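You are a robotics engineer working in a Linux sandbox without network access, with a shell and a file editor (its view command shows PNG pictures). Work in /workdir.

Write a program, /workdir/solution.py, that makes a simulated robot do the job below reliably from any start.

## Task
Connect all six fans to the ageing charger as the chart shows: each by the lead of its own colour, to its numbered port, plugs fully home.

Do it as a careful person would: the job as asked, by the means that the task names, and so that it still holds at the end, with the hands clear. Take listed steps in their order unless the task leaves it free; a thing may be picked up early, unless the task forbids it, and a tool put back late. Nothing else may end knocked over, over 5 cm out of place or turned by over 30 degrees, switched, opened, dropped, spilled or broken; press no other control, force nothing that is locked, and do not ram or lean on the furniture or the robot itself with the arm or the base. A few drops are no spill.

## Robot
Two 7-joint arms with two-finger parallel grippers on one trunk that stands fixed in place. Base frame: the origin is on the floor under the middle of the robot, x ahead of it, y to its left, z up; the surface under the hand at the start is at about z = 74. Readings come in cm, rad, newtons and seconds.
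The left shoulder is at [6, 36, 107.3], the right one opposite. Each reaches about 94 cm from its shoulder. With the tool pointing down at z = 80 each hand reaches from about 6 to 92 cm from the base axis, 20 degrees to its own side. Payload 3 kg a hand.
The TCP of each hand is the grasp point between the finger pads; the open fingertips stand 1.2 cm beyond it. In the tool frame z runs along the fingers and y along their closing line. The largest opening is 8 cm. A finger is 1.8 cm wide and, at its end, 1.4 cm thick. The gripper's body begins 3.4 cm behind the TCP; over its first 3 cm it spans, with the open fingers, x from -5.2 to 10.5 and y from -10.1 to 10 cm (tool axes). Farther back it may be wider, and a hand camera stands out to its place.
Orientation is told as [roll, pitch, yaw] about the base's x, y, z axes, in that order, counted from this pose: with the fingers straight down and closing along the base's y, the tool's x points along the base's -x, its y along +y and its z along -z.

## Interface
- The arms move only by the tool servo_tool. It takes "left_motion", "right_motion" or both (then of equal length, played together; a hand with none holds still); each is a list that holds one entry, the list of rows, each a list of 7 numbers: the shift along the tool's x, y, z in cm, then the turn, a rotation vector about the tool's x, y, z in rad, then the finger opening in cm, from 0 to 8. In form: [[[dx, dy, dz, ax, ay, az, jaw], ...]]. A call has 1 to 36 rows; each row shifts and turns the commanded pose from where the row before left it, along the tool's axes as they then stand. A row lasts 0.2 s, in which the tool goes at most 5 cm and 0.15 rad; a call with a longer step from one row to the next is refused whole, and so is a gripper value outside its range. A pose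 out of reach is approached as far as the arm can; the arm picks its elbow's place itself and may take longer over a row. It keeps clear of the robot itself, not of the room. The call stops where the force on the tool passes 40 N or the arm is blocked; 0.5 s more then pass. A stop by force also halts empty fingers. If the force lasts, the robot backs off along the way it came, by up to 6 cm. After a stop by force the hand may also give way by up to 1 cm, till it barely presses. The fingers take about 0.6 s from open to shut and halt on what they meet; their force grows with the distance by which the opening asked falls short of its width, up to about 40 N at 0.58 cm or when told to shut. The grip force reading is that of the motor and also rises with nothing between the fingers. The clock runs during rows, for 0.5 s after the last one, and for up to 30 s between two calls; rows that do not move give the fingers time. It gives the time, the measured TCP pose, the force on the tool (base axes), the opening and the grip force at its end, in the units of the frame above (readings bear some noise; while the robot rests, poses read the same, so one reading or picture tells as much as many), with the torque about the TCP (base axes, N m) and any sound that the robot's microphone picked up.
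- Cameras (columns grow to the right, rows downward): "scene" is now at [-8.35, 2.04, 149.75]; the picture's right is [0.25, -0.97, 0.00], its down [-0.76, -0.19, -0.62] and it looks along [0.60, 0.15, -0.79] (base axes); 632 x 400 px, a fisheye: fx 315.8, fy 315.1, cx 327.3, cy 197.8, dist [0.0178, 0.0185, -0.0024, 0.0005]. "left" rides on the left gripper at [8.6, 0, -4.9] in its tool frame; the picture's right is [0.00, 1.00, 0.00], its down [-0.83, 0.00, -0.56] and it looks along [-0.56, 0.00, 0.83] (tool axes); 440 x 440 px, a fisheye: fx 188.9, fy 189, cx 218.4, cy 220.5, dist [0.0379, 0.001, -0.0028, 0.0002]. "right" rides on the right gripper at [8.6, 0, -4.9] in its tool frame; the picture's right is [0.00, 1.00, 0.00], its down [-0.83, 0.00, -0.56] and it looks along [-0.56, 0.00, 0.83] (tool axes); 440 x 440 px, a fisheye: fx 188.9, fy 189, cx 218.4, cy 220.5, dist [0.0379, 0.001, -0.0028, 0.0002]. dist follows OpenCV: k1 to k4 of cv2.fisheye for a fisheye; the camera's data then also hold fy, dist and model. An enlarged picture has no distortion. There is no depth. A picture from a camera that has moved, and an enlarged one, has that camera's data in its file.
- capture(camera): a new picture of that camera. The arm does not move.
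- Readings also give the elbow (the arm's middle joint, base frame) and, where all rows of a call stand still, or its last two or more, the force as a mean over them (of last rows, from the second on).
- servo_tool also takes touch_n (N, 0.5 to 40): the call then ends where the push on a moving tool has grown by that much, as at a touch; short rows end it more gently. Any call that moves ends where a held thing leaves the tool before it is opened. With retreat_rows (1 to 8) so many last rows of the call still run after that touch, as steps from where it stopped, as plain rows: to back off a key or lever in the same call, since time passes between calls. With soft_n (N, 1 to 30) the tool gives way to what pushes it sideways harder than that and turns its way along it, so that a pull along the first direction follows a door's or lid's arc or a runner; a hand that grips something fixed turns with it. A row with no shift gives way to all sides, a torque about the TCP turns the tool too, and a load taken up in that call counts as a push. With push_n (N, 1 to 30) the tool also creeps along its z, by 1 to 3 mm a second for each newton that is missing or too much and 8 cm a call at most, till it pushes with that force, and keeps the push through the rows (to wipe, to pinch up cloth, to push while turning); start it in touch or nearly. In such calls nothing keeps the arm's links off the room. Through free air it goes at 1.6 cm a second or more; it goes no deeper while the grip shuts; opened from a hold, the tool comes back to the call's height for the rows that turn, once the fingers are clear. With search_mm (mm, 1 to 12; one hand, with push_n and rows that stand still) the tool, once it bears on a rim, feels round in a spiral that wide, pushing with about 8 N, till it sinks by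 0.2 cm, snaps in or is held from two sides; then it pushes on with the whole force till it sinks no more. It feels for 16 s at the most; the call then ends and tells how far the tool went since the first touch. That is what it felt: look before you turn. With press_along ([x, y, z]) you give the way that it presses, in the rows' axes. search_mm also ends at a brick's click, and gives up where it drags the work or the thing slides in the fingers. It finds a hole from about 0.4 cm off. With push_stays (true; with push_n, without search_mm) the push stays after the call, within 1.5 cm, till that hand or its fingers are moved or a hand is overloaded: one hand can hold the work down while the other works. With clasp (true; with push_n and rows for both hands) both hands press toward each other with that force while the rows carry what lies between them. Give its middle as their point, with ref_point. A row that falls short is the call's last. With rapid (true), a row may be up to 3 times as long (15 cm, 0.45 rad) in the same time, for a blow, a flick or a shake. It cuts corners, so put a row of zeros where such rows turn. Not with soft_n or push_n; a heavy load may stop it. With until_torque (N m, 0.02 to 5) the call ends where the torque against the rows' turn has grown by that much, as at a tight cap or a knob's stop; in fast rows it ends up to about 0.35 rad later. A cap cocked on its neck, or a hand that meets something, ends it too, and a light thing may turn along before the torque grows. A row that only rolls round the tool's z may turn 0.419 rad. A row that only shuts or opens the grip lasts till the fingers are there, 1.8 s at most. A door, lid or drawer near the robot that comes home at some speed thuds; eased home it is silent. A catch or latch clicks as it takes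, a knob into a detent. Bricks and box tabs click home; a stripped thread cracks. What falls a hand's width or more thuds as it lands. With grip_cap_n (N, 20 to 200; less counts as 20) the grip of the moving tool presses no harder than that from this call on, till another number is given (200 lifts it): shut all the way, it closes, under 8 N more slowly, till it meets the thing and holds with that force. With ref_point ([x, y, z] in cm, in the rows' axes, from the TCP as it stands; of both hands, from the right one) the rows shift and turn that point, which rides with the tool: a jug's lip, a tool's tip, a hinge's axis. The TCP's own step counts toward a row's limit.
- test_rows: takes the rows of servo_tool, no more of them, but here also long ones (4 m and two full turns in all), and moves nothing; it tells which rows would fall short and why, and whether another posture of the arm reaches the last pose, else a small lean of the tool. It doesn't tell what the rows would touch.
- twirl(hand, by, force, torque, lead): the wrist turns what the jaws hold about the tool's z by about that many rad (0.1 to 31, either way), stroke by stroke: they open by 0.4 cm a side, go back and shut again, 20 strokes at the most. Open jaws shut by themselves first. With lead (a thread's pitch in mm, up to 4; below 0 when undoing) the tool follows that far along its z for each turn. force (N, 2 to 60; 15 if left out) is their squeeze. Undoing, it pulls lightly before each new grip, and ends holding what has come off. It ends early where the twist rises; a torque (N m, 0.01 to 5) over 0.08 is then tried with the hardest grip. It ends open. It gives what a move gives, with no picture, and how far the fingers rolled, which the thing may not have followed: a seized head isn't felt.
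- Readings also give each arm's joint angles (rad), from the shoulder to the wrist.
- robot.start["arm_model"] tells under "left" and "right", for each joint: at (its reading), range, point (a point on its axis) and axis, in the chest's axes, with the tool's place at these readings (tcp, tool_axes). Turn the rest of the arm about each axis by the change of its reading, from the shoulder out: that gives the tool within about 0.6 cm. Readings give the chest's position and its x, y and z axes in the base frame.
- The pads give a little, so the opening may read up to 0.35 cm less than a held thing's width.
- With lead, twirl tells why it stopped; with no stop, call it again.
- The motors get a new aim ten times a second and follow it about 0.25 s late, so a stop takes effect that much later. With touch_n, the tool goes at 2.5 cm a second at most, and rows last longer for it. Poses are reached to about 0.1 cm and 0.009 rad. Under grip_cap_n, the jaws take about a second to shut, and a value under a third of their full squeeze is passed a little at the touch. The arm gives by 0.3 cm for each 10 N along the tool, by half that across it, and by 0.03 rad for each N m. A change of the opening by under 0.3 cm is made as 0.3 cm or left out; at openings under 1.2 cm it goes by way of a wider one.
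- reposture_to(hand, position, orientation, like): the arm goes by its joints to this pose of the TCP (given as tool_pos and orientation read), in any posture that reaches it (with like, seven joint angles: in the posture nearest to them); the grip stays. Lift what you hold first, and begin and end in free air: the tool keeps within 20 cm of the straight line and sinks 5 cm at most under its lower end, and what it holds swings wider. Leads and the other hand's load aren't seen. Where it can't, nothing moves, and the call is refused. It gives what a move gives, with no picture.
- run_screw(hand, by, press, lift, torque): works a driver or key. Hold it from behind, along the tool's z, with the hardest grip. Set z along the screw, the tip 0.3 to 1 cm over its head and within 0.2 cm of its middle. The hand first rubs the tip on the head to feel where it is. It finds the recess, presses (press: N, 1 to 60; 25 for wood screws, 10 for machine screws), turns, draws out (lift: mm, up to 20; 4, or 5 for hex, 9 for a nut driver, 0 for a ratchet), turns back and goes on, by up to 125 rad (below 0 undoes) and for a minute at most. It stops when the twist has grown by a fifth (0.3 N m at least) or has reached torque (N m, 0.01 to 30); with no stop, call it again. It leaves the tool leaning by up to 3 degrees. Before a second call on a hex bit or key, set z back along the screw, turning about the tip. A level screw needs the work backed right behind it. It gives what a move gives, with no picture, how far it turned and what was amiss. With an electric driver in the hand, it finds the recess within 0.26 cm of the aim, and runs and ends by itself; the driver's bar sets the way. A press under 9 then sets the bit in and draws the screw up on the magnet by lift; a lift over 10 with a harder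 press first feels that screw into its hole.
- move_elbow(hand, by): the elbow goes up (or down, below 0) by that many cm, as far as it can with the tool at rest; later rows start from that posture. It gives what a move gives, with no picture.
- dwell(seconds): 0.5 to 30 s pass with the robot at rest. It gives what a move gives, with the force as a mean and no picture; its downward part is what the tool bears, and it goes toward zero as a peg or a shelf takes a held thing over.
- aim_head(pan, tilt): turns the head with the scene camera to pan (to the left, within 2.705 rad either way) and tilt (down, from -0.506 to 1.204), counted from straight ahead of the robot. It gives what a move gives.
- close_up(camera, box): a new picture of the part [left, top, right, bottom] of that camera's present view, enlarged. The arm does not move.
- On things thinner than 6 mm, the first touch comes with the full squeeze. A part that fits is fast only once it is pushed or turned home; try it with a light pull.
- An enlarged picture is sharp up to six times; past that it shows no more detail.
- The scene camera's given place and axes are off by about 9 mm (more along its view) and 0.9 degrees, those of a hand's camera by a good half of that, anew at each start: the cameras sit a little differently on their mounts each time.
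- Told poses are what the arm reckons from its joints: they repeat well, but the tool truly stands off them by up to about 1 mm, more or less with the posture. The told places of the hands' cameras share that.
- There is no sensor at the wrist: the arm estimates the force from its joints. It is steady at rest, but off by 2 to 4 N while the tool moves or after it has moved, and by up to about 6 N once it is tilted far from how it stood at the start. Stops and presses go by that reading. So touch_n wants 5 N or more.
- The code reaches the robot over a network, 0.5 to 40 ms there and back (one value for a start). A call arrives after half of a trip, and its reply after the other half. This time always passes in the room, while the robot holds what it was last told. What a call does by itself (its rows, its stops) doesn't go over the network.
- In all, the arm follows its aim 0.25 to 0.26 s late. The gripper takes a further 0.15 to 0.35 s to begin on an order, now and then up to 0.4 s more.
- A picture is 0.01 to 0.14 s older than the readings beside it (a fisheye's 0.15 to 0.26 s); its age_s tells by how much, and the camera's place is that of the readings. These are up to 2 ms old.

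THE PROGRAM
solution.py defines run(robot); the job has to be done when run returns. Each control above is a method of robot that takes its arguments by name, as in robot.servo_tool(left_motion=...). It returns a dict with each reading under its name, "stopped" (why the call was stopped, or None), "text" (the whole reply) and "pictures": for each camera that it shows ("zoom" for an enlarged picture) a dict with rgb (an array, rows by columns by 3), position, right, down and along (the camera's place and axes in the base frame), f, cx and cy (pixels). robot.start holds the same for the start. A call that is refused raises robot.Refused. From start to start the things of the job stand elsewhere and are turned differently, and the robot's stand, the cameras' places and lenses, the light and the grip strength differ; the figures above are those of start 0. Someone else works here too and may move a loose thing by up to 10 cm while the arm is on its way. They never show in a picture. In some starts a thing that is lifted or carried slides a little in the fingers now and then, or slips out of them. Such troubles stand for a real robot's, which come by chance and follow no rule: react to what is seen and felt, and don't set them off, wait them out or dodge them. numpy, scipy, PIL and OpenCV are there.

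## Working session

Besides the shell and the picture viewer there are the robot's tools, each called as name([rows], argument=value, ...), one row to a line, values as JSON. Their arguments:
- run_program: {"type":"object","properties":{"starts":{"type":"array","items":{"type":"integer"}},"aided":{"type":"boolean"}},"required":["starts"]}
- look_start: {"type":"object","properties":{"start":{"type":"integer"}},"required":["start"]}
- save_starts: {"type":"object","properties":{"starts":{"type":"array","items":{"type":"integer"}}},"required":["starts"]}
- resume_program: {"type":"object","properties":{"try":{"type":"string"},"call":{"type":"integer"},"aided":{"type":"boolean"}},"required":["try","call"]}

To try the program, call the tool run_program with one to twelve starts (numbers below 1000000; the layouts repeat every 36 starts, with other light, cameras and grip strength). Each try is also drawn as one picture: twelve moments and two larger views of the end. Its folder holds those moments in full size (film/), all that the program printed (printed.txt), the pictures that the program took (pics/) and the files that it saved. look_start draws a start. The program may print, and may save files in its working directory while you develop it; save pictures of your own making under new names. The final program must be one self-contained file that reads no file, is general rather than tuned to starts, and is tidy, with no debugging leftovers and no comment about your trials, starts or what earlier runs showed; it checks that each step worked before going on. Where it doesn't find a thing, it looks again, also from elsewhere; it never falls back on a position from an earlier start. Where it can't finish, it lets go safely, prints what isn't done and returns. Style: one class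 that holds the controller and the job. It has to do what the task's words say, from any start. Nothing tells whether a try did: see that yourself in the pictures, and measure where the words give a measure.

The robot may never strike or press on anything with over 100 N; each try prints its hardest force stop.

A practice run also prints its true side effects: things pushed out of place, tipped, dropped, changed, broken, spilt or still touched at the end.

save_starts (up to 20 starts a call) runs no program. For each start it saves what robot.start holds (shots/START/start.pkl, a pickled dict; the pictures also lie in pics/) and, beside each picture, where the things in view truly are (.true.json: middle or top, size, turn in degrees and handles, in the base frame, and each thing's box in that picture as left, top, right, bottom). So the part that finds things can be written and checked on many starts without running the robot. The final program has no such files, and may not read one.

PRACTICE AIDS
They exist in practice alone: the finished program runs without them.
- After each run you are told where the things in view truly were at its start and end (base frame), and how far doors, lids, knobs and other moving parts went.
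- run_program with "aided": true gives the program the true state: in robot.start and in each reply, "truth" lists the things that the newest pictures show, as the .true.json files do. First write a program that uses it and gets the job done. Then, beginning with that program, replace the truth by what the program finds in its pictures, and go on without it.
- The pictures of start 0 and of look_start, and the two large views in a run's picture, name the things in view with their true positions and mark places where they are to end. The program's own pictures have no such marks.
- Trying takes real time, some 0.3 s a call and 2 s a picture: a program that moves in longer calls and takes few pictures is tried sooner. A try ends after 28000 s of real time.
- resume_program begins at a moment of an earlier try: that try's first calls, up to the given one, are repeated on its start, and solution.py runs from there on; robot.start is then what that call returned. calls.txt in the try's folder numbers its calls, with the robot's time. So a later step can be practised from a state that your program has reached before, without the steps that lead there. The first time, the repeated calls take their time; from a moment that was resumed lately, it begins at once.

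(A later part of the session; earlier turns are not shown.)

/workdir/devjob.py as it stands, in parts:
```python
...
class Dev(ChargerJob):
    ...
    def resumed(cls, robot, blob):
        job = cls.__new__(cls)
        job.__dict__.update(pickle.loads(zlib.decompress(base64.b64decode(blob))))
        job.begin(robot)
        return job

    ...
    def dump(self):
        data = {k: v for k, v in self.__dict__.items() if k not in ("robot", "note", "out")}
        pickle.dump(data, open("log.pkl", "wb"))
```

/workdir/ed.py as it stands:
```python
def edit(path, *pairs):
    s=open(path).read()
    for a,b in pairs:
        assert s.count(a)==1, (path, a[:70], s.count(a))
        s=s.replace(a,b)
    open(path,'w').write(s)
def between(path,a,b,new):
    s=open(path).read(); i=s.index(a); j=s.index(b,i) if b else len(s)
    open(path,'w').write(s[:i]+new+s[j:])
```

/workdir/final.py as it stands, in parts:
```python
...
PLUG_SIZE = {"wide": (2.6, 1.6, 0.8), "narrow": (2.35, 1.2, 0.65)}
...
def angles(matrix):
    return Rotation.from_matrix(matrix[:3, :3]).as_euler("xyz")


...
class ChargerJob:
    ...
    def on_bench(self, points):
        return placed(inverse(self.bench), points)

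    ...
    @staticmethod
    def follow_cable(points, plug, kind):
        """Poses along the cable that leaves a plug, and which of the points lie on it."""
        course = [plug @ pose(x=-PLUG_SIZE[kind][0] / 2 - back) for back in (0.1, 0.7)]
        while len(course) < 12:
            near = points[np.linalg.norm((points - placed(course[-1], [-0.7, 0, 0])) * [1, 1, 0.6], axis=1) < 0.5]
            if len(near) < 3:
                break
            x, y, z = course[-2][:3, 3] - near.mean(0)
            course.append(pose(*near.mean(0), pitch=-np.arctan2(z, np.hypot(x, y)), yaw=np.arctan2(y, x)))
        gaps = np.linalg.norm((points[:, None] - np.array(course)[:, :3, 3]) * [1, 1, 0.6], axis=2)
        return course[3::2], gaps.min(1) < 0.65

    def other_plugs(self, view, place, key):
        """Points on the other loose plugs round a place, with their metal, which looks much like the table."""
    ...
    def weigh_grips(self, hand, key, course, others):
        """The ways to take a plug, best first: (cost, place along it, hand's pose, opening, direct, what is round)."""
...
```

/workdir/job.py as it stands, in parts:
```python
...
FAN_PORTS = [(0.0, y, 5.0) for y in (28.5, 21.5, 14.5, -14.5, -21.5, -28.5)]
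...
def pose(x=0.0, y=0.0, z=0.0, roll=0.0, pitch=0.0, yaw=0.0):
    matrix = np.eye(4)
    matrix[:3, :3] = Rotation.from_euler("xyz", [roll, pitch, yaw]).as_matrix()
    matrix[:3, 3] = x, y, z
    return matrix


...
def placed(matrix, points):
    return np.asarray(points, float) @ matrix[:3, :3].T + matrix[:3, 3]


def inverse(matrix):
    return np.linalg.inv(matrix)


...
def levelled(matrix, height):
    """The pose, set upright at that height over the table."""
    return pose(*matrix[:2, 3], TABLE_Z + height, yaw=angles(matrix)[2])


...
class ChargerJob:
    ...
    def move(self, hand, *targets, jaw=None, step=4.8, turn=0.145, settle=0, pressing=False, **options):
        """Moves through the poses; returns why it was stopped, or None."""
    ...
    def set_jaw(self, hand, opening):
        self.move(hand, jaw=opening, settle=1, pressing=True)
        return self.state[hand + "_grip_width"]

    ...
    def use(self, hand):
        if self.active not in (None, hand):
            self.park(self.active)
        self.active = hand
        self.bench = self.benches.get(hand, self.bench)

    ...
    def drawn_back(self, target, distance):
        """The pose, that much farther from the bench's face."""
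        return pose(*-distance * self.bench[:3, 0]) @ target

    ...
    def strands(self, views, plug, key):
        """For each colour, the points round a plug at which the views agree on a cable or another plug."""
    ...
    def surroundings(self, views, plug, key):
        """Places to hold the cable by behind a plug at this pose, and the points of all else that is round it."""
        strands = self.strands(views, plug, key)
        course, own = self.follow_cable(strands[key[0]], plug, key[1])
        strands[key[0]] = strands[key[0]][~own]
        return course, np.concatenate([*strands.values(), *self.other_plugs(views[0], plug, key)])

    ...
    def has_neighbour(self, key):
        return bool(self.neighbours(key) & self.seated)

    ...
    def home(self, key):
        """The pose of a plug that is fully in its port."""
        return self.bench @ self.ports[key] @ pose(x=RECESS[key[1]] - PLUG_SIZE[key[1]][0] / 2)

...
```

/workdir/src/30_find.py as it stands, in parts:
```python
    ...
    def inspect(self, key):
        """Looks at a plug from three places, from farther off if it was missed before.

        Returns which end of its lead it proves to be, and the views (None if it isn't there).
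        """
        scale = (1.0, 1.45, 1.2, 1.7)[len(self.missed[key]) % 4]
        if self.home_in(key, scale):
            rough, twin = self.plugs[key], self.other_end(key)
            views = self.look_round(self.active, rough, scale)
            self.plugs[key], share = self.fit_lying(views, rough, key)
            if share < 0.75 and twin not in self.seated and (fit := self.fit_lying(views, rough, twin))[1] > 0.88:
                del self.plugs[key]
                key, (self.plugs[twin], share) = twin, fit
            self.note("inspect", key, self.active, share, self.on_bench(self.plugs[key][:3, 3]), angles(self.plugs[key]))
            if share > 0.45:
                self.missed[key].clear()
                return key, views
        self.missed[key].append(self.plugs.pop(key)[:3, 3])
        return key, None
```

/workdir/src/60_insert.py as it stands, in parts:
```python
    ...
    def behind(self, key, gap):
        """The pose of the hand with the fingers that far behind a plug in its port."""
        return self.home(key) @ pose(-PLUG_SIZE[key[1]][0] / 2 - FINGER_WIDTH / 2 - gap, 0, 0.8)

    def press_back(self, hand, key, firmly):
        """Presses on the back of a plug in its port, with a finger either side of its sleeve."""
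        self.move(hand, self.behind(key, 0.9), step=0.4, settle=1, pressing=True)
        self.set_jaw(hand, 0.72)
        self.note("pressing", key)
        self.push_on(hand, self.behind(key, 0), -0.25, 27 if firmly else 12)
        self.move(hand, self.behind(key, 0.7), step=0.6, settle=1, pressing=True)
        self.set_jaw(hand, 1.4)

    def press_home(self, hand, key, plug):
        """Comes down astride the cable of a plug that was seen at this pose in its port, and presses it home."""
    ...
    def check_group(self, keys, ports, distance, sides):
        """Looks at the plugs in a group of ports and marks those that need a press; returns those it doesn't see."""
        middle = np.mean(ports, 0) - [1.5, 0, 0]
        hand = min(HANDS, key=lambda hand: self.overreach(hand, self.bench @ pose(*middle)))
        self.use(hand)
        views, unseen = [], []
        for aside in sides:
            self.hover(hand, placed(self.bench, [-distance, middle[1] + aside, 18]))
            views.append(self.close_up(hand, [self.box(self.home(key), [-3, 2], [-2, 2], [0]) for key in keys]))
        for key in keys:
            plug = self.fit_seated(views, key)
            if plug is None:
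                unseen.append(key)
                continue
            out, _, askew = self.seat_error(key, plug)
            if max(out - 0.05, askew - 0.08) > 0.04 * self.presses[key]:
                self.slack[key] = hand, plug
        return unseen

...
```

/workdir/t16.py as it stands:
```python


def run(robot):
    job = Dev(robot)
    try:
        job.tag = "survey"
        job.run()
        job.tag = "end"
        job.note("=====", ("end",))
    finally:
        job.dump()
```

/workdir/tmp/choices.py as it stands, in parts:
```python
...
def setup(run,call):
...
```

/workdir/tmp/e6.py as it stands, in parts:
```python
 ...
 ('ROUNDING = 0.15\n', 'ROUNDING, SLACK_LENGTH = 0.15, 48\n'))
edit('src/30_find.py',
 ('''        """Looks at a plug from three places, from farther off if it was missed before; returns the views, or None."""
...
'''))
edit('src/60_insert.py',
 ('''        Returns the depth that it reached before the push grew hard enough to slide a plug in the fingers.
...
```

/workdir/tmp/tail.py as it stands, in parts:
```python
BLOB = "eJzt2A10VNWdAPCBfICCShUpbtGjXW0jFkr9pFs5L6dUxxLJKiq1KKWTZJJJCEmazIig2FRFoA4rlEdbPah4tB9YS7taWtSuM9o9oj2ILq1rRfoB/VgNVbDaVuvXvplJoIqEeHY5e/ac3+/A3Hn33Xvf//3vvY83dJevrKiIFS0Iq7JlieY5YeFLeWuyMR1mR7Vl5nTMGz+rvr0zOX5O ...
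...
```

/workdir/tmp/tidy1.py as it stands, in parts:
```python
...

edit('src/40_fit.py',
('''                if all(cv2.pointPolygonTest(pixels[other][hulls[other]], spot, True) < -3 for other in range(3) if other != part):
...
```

View /workdir/tmp/m1.png

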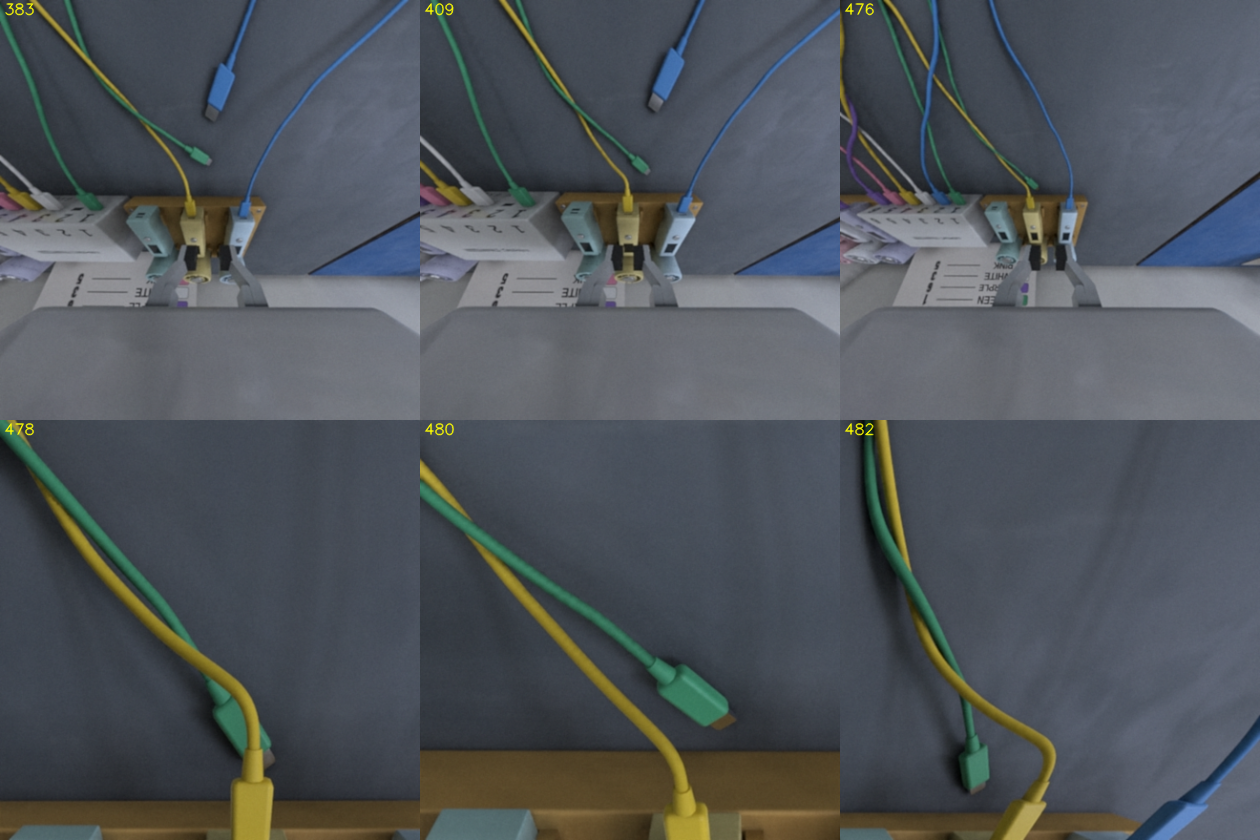

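View /workdir/tmp/m2.png

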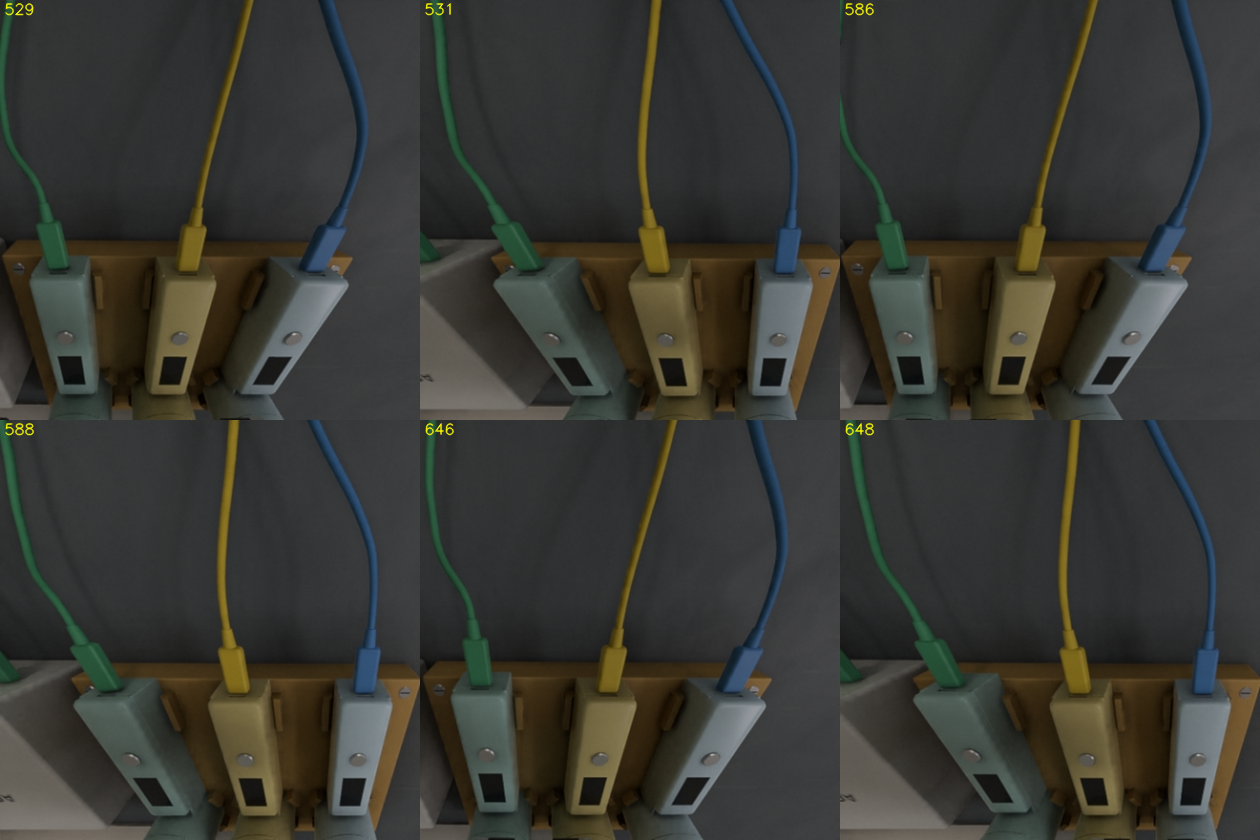

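```bash
cd /workdir && cat > tmp/e7.py <<'EOF'
from ed import edit
edit('src/60_insert.py',
 ('''        self.move(hand, self.behind(key, 0.7), step=0.6, settle=1, pressing=True)
        self.set_jaw(hand, 1.4)
''', '''        self.move(hand, self.drawn_back(self.aim[hand], 0.25), settle=1, pressing=True)
        self.set_jaw(hand, 1.3 if self.has_neighbour(key) else 2)
'''),
 ('''        """Presses on the back of a plug in its port, with a finger either side of its sleeve."""
''', '''        """Presses on a plug's back, with a finger either side of its sleeve, and opens before they can drag it out."""
'''),
 ('''            if max(out - 0.05, askew - 0.08) > 0.04 * self.presses[key]:
''', '''            if out > 0.05 + 0.04 * min(self.presses[key], 2) or askew > 0.08 + 0.04 * self.presses[key]:
'''))
EOF
PYTHONPATH=$PYTHONPATH:. python3 tmp/e7.py && cat > t18.py <<'EOF'


def run(robot):
    job = Dev.resumed(robot, BLOB)
    job.presses.clear()
    try:
        key = ("green", "narrow")
        for _ in range(3):
            job.use("left")
            job.press_home("left", key, job.home(key) @ pose(x=-0.3))
            job.check_group([key], FAN_PORTS[:3], 6, (-4, 4))
    finally:
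        job.dump()
EOF
python3 mkres.py 081_start2481 830 t18.py | cut -c1-10
cat > tmp/fc1.py <<'EOF'
import sys
sys.path.insert(0,'tmp')
from choices import *
j,vs,key,plug=setup('081_start2327',482)
st=j.strands(vs,plug,key)
course,others=j.surroundings(vs,plug,key); print(len(course))
p=placed(inverse(levelled(plug,0)),st[key[0]])
for x in np.arange(-8.5,2,0.5):
    s=p[(p[:,0]>=x)&(p[:,0]<x+0.5)]
    q=placed(inverse(levelled(plug,0)),st['yellow']); q=q[(q[:,0]>=x)&(q[:,0]<x+0.5)]
    print(x,len(s),s.mean(0).round(2) if len(s) else '',s.std(0).round(2) if len(s) else '', '| yellow', len(q), q.mean(0).round(2) if len(q) else '')
EOF
PYTHONPATH=$PYTHONPATH:. python3 tmp/fc1.py
```

```text
[33, 51, 7
0
-8.5 8 [-8.28 -0.73  1.02] [0.18 0.07 0.07] | yellow 0 
-8.0 7 [-7.73 -0.62  1.12] [0.14 0.08 0.04] | yellow 1 [-7.54 -0.96  0.98]
-7.5 8 [-7.24 -0.54  1.16] [0.13 0.06 0.03] | yellow 7 [-7.21 -0.91  1.09]
-7.0 8 [-6.76 -0.42  1.17] [0.13 0.06 0.04] | yellow 8 [-6.76 -0.9   1.25]
-6.5 6 [-6.28 -0.36  1.22] [0.15 0.07 0.05] | yellow 7 [-6.25 -0.82  1.46]
-6.0 7 [-5.79 -0.27  1.27] [0.17 0.05 0.04] | yellow 10 [-5.74 -0.76  1.72]
-5.5 2 [-5.14 -0.12  1.38] [0.12 0.   0.08] | yellow 9 [-5.18 -0.64  1.99]
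-5.0 0   | yellow 8 [-4.72 -0.51  2.27]
-4.5 0   | yellow 8 [-4.24 -0.39  2.59]
-4.0 1 [-3.58  0.    1.06] [0. 0. 0.] | yellow 9 [-3.75 -0.25  2.9 ]
-3.5 5 [-3.29  0.07  1.  ] [0.12 0.06 0.03] | yellow 10 [-3.27 -0.08  3.25]
-3.0 0   | yellow 10 [-2.74  0.16  3.66]
-2.5 0   | yellow 10 [-2.19  0.4   4.07]
-2.0 6 [-1.76 -0.04  0.89] [0.13 0.06 0.14] | yellow 8 [-1.72  0.6   4.42]
-1.5 0   | yellow 8 [-1.24  0.66  4.66]
-1.0 0   | yellow 11 [-0.75  0.52  4.83]
-0.5 0   | yellow 18 [-0.25  0.18  5.06]
0.0 0   | yellow 44 [ 0.27 -0.34  5.19]
0.5 0   | yellow 47 [ 0.81 -0.59  4.98]
1.0 0   | yellow 47 [ 1.27 -0.79  4.73]
1.5 0   | yellow 28 [ 1.72 -0.88  4.5 ]
```

resume_program(try="081_start2481", call=830)

```text
start 2481: the program ran to its end; ended at 1162 s after 58 calls; force stops 0; side effects: none; picture: runs/082_start2481/film.png
truly, at the start (base frame, cm): blue charge lead middle [48.3, 28.9, 74.4]; blue wide plug middle [62.3, 28.2, 74.4], turned -84.0 degrees; blue narrow plug middle [61.7, 32.1, 74.4], turned -84.0 degrees; yellow charge lead middle [44.5, 26.3, 74.2]; yellow wide plug middle [55.2, 17.3, 74.4], turned -123.0 degrees; yellow narrow plug middle [57.3, 20.7, 74.4], turned -123.0 degrees; green charge lead middle [50.5, 16.3, 74.4]; green wide plug middle [62.9, 10.5, 74.4], turned -107.0 degrees; green narrow plug middle [64.0, 14.3, 74.4], turned -107.0 degrees; purple charge lead middle [50.6, 9.3, 74.2]; purple wide plug middle [63.7, 4.6, 74.4], turned -118.0 degrees; purple narrow plug middle [61.8, 1.1, 74.4], turned -118.0 degrees; white charge lead middle [42.3, -10.7, 74.2]; white wide plug middle [56.2, -9.6, 74.4], turned -94.0 degrees; white narrow plug middle [55.9, -13.6, 74.4], turned -94.0 degrees; pink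 charge lead middle [50.3, -26.3, 74.2]
truly, at the end (base frame, cm): blue charge lead middle [54.7, 18.2, 76.1]; blue wide plug middle [66.8, 6.5, 78.0], turned -90.0 degrees; blue narrow plug middle [66.9, 30.4, 79.0], turned -89.0 degrees; yellow charge lead middle [55.1, 14.6, 76.0]; yellow wide plug middle [66.7, 0.5, 78.0], turned -90.0 degrees; yellow narrow plug middle [66.9, 23.5, 79.0], turned -90.0 degrees; green charge lead middle [54.0, 12.7, 75.6]; green wide plug middle [66.7, 9.5, 78.0], turned -90.0 degrees; green narrow plug middle [66.9, 16.5, 79.0], turned -90.0 degrees; purple charge lead middle [54.8, -6.8, 75.9]; purple wide plug middle [66.7, -5.6, 78.0], turned -87.0 degrees; purple narrow plug middle [66.9, -12.5, 79.0], turned -90.0 degrees; white charge lead middle [54.6, -8.0, 76.0]; white wide plug middle [66.7, 3.5, 78.0], turned -92.0 degrees; white narrow plug middle [66.9, -19.5, 79.0], turned -90.0 degrees; pink charge lead middle [54.8, -15.3, 76.0]
```

```bash
cd /workdir; grep -v step runs/082_start2481/notes.txt | cut -c1-140; cat > tmp/e8.py <<'EOF'
from ed import edit, between
between('src/40_fit.py', '    def follow_cable(', '        gaps = np.linalg.norm((points[:, None]', '''    def follow_cable(points, plug, kind):
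        """Poses along the cable that leaves a plug, across short hidden stretches, and which points lie on it."""
        course, unseen = [plug @ pose(x=-PLUG_SIZE[kind][0] / 2 - back) for back in (0.1, 0.7)], 0
        while len(course) < 12 and unseen < 5:
            place = course[-1] @ pose(x=-0.7)
            near = points[np.linalg.norm((points - place[:3, 3]) * [1, 1, 0.6], axis=1) < 0.5 + 0.08 * unseen]
            unseen = unseen + 1 if len(near) < 3 else 0
            if not unseen:
                x, y, z = course[-2][:3, 3] - near.mean(0)
                place = pose(*near.mean(0), pitch=-np.arctan2(z, np.hypot(x, y)), yaw=np.arctan2(y, x))
            course.append(place)
        del course[len(course) - unseen:]
''')
edit('src/30_find.py',
 ('''        scale = (1.0, 1.45, 1.2, 1.7)[len(self.missed[key]) % 4]
''', '''        misses = self.attempts[key] if self.unable.get(key) else len(self.missed[key])
        scale = (1.0, 1.45, 1.2, 1.7)[misses % 4]
'''),
 ('from farther off if it was missed before.', 'from farther off if it was missed or could not be taken before.'))
EOF
grep -n "def follow_cable" src/*.py; PYTHONPATH=$PYTHONPATH:. python3 tmp/e8.py && ./build.sh t16.py && cp final.py solution.py && cat >> tmp/fc1.py <<'EOF'
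for c in course: print(j.on_bench(c[:3,3]).round(2), angles(c).round(2))
for ch in j.weigh_grips('left',key,course,others)[:8]: print(round(ch[0],2),ch[1],j.on_bench(ch[2][:3,3]).round(2),angles(ch[2]).round(2),round(ch[3],2))
EOF
PYTHONPATH=$PYTHONPATH:. python3 tmp/fc1.py | tail -14
```

```text
1100 #834 pressing ('green', 'narrow')
1108 #840 push [np.float64(0.05264332755202042), np.float64(27.499782354053895)] [ 0.093 -0.037 -0.03 ] [-27.5  -0.4   4.6] None
1113 #845 pads [0. 0.]
1117 #849 seat ('green', 'narrow') 1.0 [ 0.05  -0.076 -0.027] [-0.002 -0.011  0.01 ]
1122 #853 pressing ('green', 'narrow')
1130 #859 push [np.float64(0.07267003977489264), np.float64(27.300744125397397)] [ 0.093 -0.067 -0.09 ] [-27.3   1.4   3. ] None
1134 #864 pads [0. 0.]
1138 #868 seat ('green', 'narrow') 1.0 [0.043 0.111 0.006] [ 0.013 -0.009 -0.005]
1144 #872 pressing ('green', 'narrow')
1153 #879 push [np.float64(0.06265401215569785), np.float64(33.00020901023145)] [ 0.113 -0.067 -0.14 ] [-33.    0.4   5.1] None
1158 #884 pads [0. 0.]
1162 #888 seat ('green', 'narrow') 1.0 [0.056 0.007 0.001] [ 0.003 -0.014  0.002]
src/50_grasp.py:27:    def follow_cable(points, plug, kind):
-5.0 0   | yellow 8 [-4.72 -0.51  2.27]
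-4.5 0   | yellow 8 [-4.24 -0.39  2.59]
-4.0 1 [-3.58  0.    1.06] [0. 0. 0.] | yellow 9 [-3.75 -0.25  2.9 ]
-3.5 5 [-3.29  0.07  1.  ] [0.12 0.06 0.03] | yellow 10 [-3.27 -0.08  3.25]
-3.0 0   | yellow 10 [-2.74  0.16  3.66]
-2.5 0   | yellow 10 [-2.19  0.4   4.07]
-2.0 6 [-1.76 -0.04  0.89] [0.13 0.06 0.14] | yellow 8 [-1.72  0.6   4.42]
-1.5 0   | yellow 8 [-1.24  0.66  4.66]
-1.0 0   | yellow 11 [-0.75  0.52  4.83]
-0.5 0   | yellow 18 [-0.25  0.18  5.06]
0.0 0   | yellow 44 [ 0.27 -0.34  5.19]
0.5 0   | yellow 47 [ 0.81 -0.59  4.98]
1.0 0   | yellow 47 [ 1.27 -0.79  4.73]
1.5 0   | yellow 28 [ 1.72 -0.88  4.5 ]Traceback (most recent call last):
  File "/workdir/tmp/e8.py", line 2, in <module>
    between('src/40_fit.py', '    def follow_cable(', '        gaps = np.linalg.norm((points[:, None]', '''    def follow_cable(points, plug, kind):
    ~~~~~~~^^^^^^^^^^^^^^^^^^^^^^^^^^^^^^^^^^^^^^^^^^^^^^^^^^^^^^^^^^^^^^^^^^^^^^^^^^^^^^^^^^^^^^^^^^^^^^^^^^^^^^^^^^^^^^^^^^^^^^^^^^^^^^^^^^^^^^^^^
            """Poses along the cable that leaves a plug, across short hidden stretches, and which points lie on it."""
            ^^^^^^^^^^^^^^^^^^^^^^^^^^^^^^^^^^^^^^^^^^^^^^^^^^^^^^^^^^^^^^^^^^^^^^^^^^^^^^^^^^^^^^^^^^^^^^^^^^^^^^^^^^
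    ...<9 lines>...
            del course[len(course) - unseen:]
            ^^^^^^^^^^^^^^^^^^^^^^^^^^^^^^^^^
    ''')
    ^^^^
  File "/workdir/ed.py", line 8, in between
    s=open(path).read(); i=s.index(a); j=s.index(b,i) if b else len(s)
                           ~~~~~~~^^^
ValueError: substring not found
```

```bash
cd /workdir; cat tmp/e8.py; ls src; cat ed.py; cat tmp/fc1.py
```

```text
from ed import edit, between
between('src/40_fit.py', '    def follow_cable(', '        gaps = np.linalg.norm((points[:, None]', '''    def follow_cable(points, plug, kind):
        """Poses along the cable that leaves a plug, across short hidden stretches, and which points lie on it."""
        course, unseen = [plug @ pose(x=-PLUG_SIZE[kind][0] / 2 - back) for back in (0.1, 0.7)], 0
        while len(course) < 12 and unseen < 5:
            place = course[-1] @ pose(x=-0.7)
            near = points[np.linalg.norm((points - place[:3, 3]) * [1, 1, 0.6], axis=1) < 0.5 + 0.08 * unseen]
            unseen = unseen + 1 if len(near) < 3 else 0
            if not unseen:
                x, y, z = course[-2][:3, 3] - near.mean(0)
                place = pose(*near.mean(0), pitch=-np.arctan2(z, np.hypot(x, y)), yaw=np.arctan2(y, x))
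            course.append(place)
        del course[len(course) - unseen:]
''')
edit('src/30_find.py',
 ('''        scale = (1.0, 1.45, 1.2, 1.7)[len(self.missed[key]) % 4]
''', '''        misses = self.attempts[key] if self.unable.get(key) else len(self.missed[key])
        scale = (1.0, 1.45, 1.2, 1.7)[misses % 4]
'''),
 ('from farther off if it was missed before.', 'from farther off if it was missed or could not be taken before.'))
00_head.py
10_arms.py
20_survey.py
30_find.py
40_fit.py
50_grasp.py
60_insert.py
70_job.py
def edit(path, *pairs):
    s=open(path).read()
    for a,b in pairs:
        assert s.count(a)==1, (path, a[:70], s.count(a))
        s=s.replace(a,b)
    open(path,'w').write(s)
def between(path,a,b,new):
    s=open(path).read(); i=s.index(a); j=s.index(b,i) if b else len(s)
    open(path,'w').write(s[:i]+new+s[j:])
import sys
sys.path.insert(0,'tmp')
from choices import *
j,vs,key,plug=setup('081_start2327',482)
st=j.strands(vs,plug,key)
course,others=j.surroundings(vs,plug,key); print(len(course))
p=placed(inverse(levelled(plug,0)),st[key[0]])
for x in np.arange(-8.5,2,0.5):
    s=p[(p[:,0]>=x)&(p[:,0]<x+0.5)]
    q=placed(inverse(levelled(plug,0)),st['yellow']); q=q[(q[:,0]>=x)&(q[:,0]<x+0.5)]
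    print(x,len(s),s.mean(0).round(2) if len(s) else '',s.std(0).round(2) if len(s) else '', '| yellow', len(q), q.mean(0).round(2) if len(q) else '')
```

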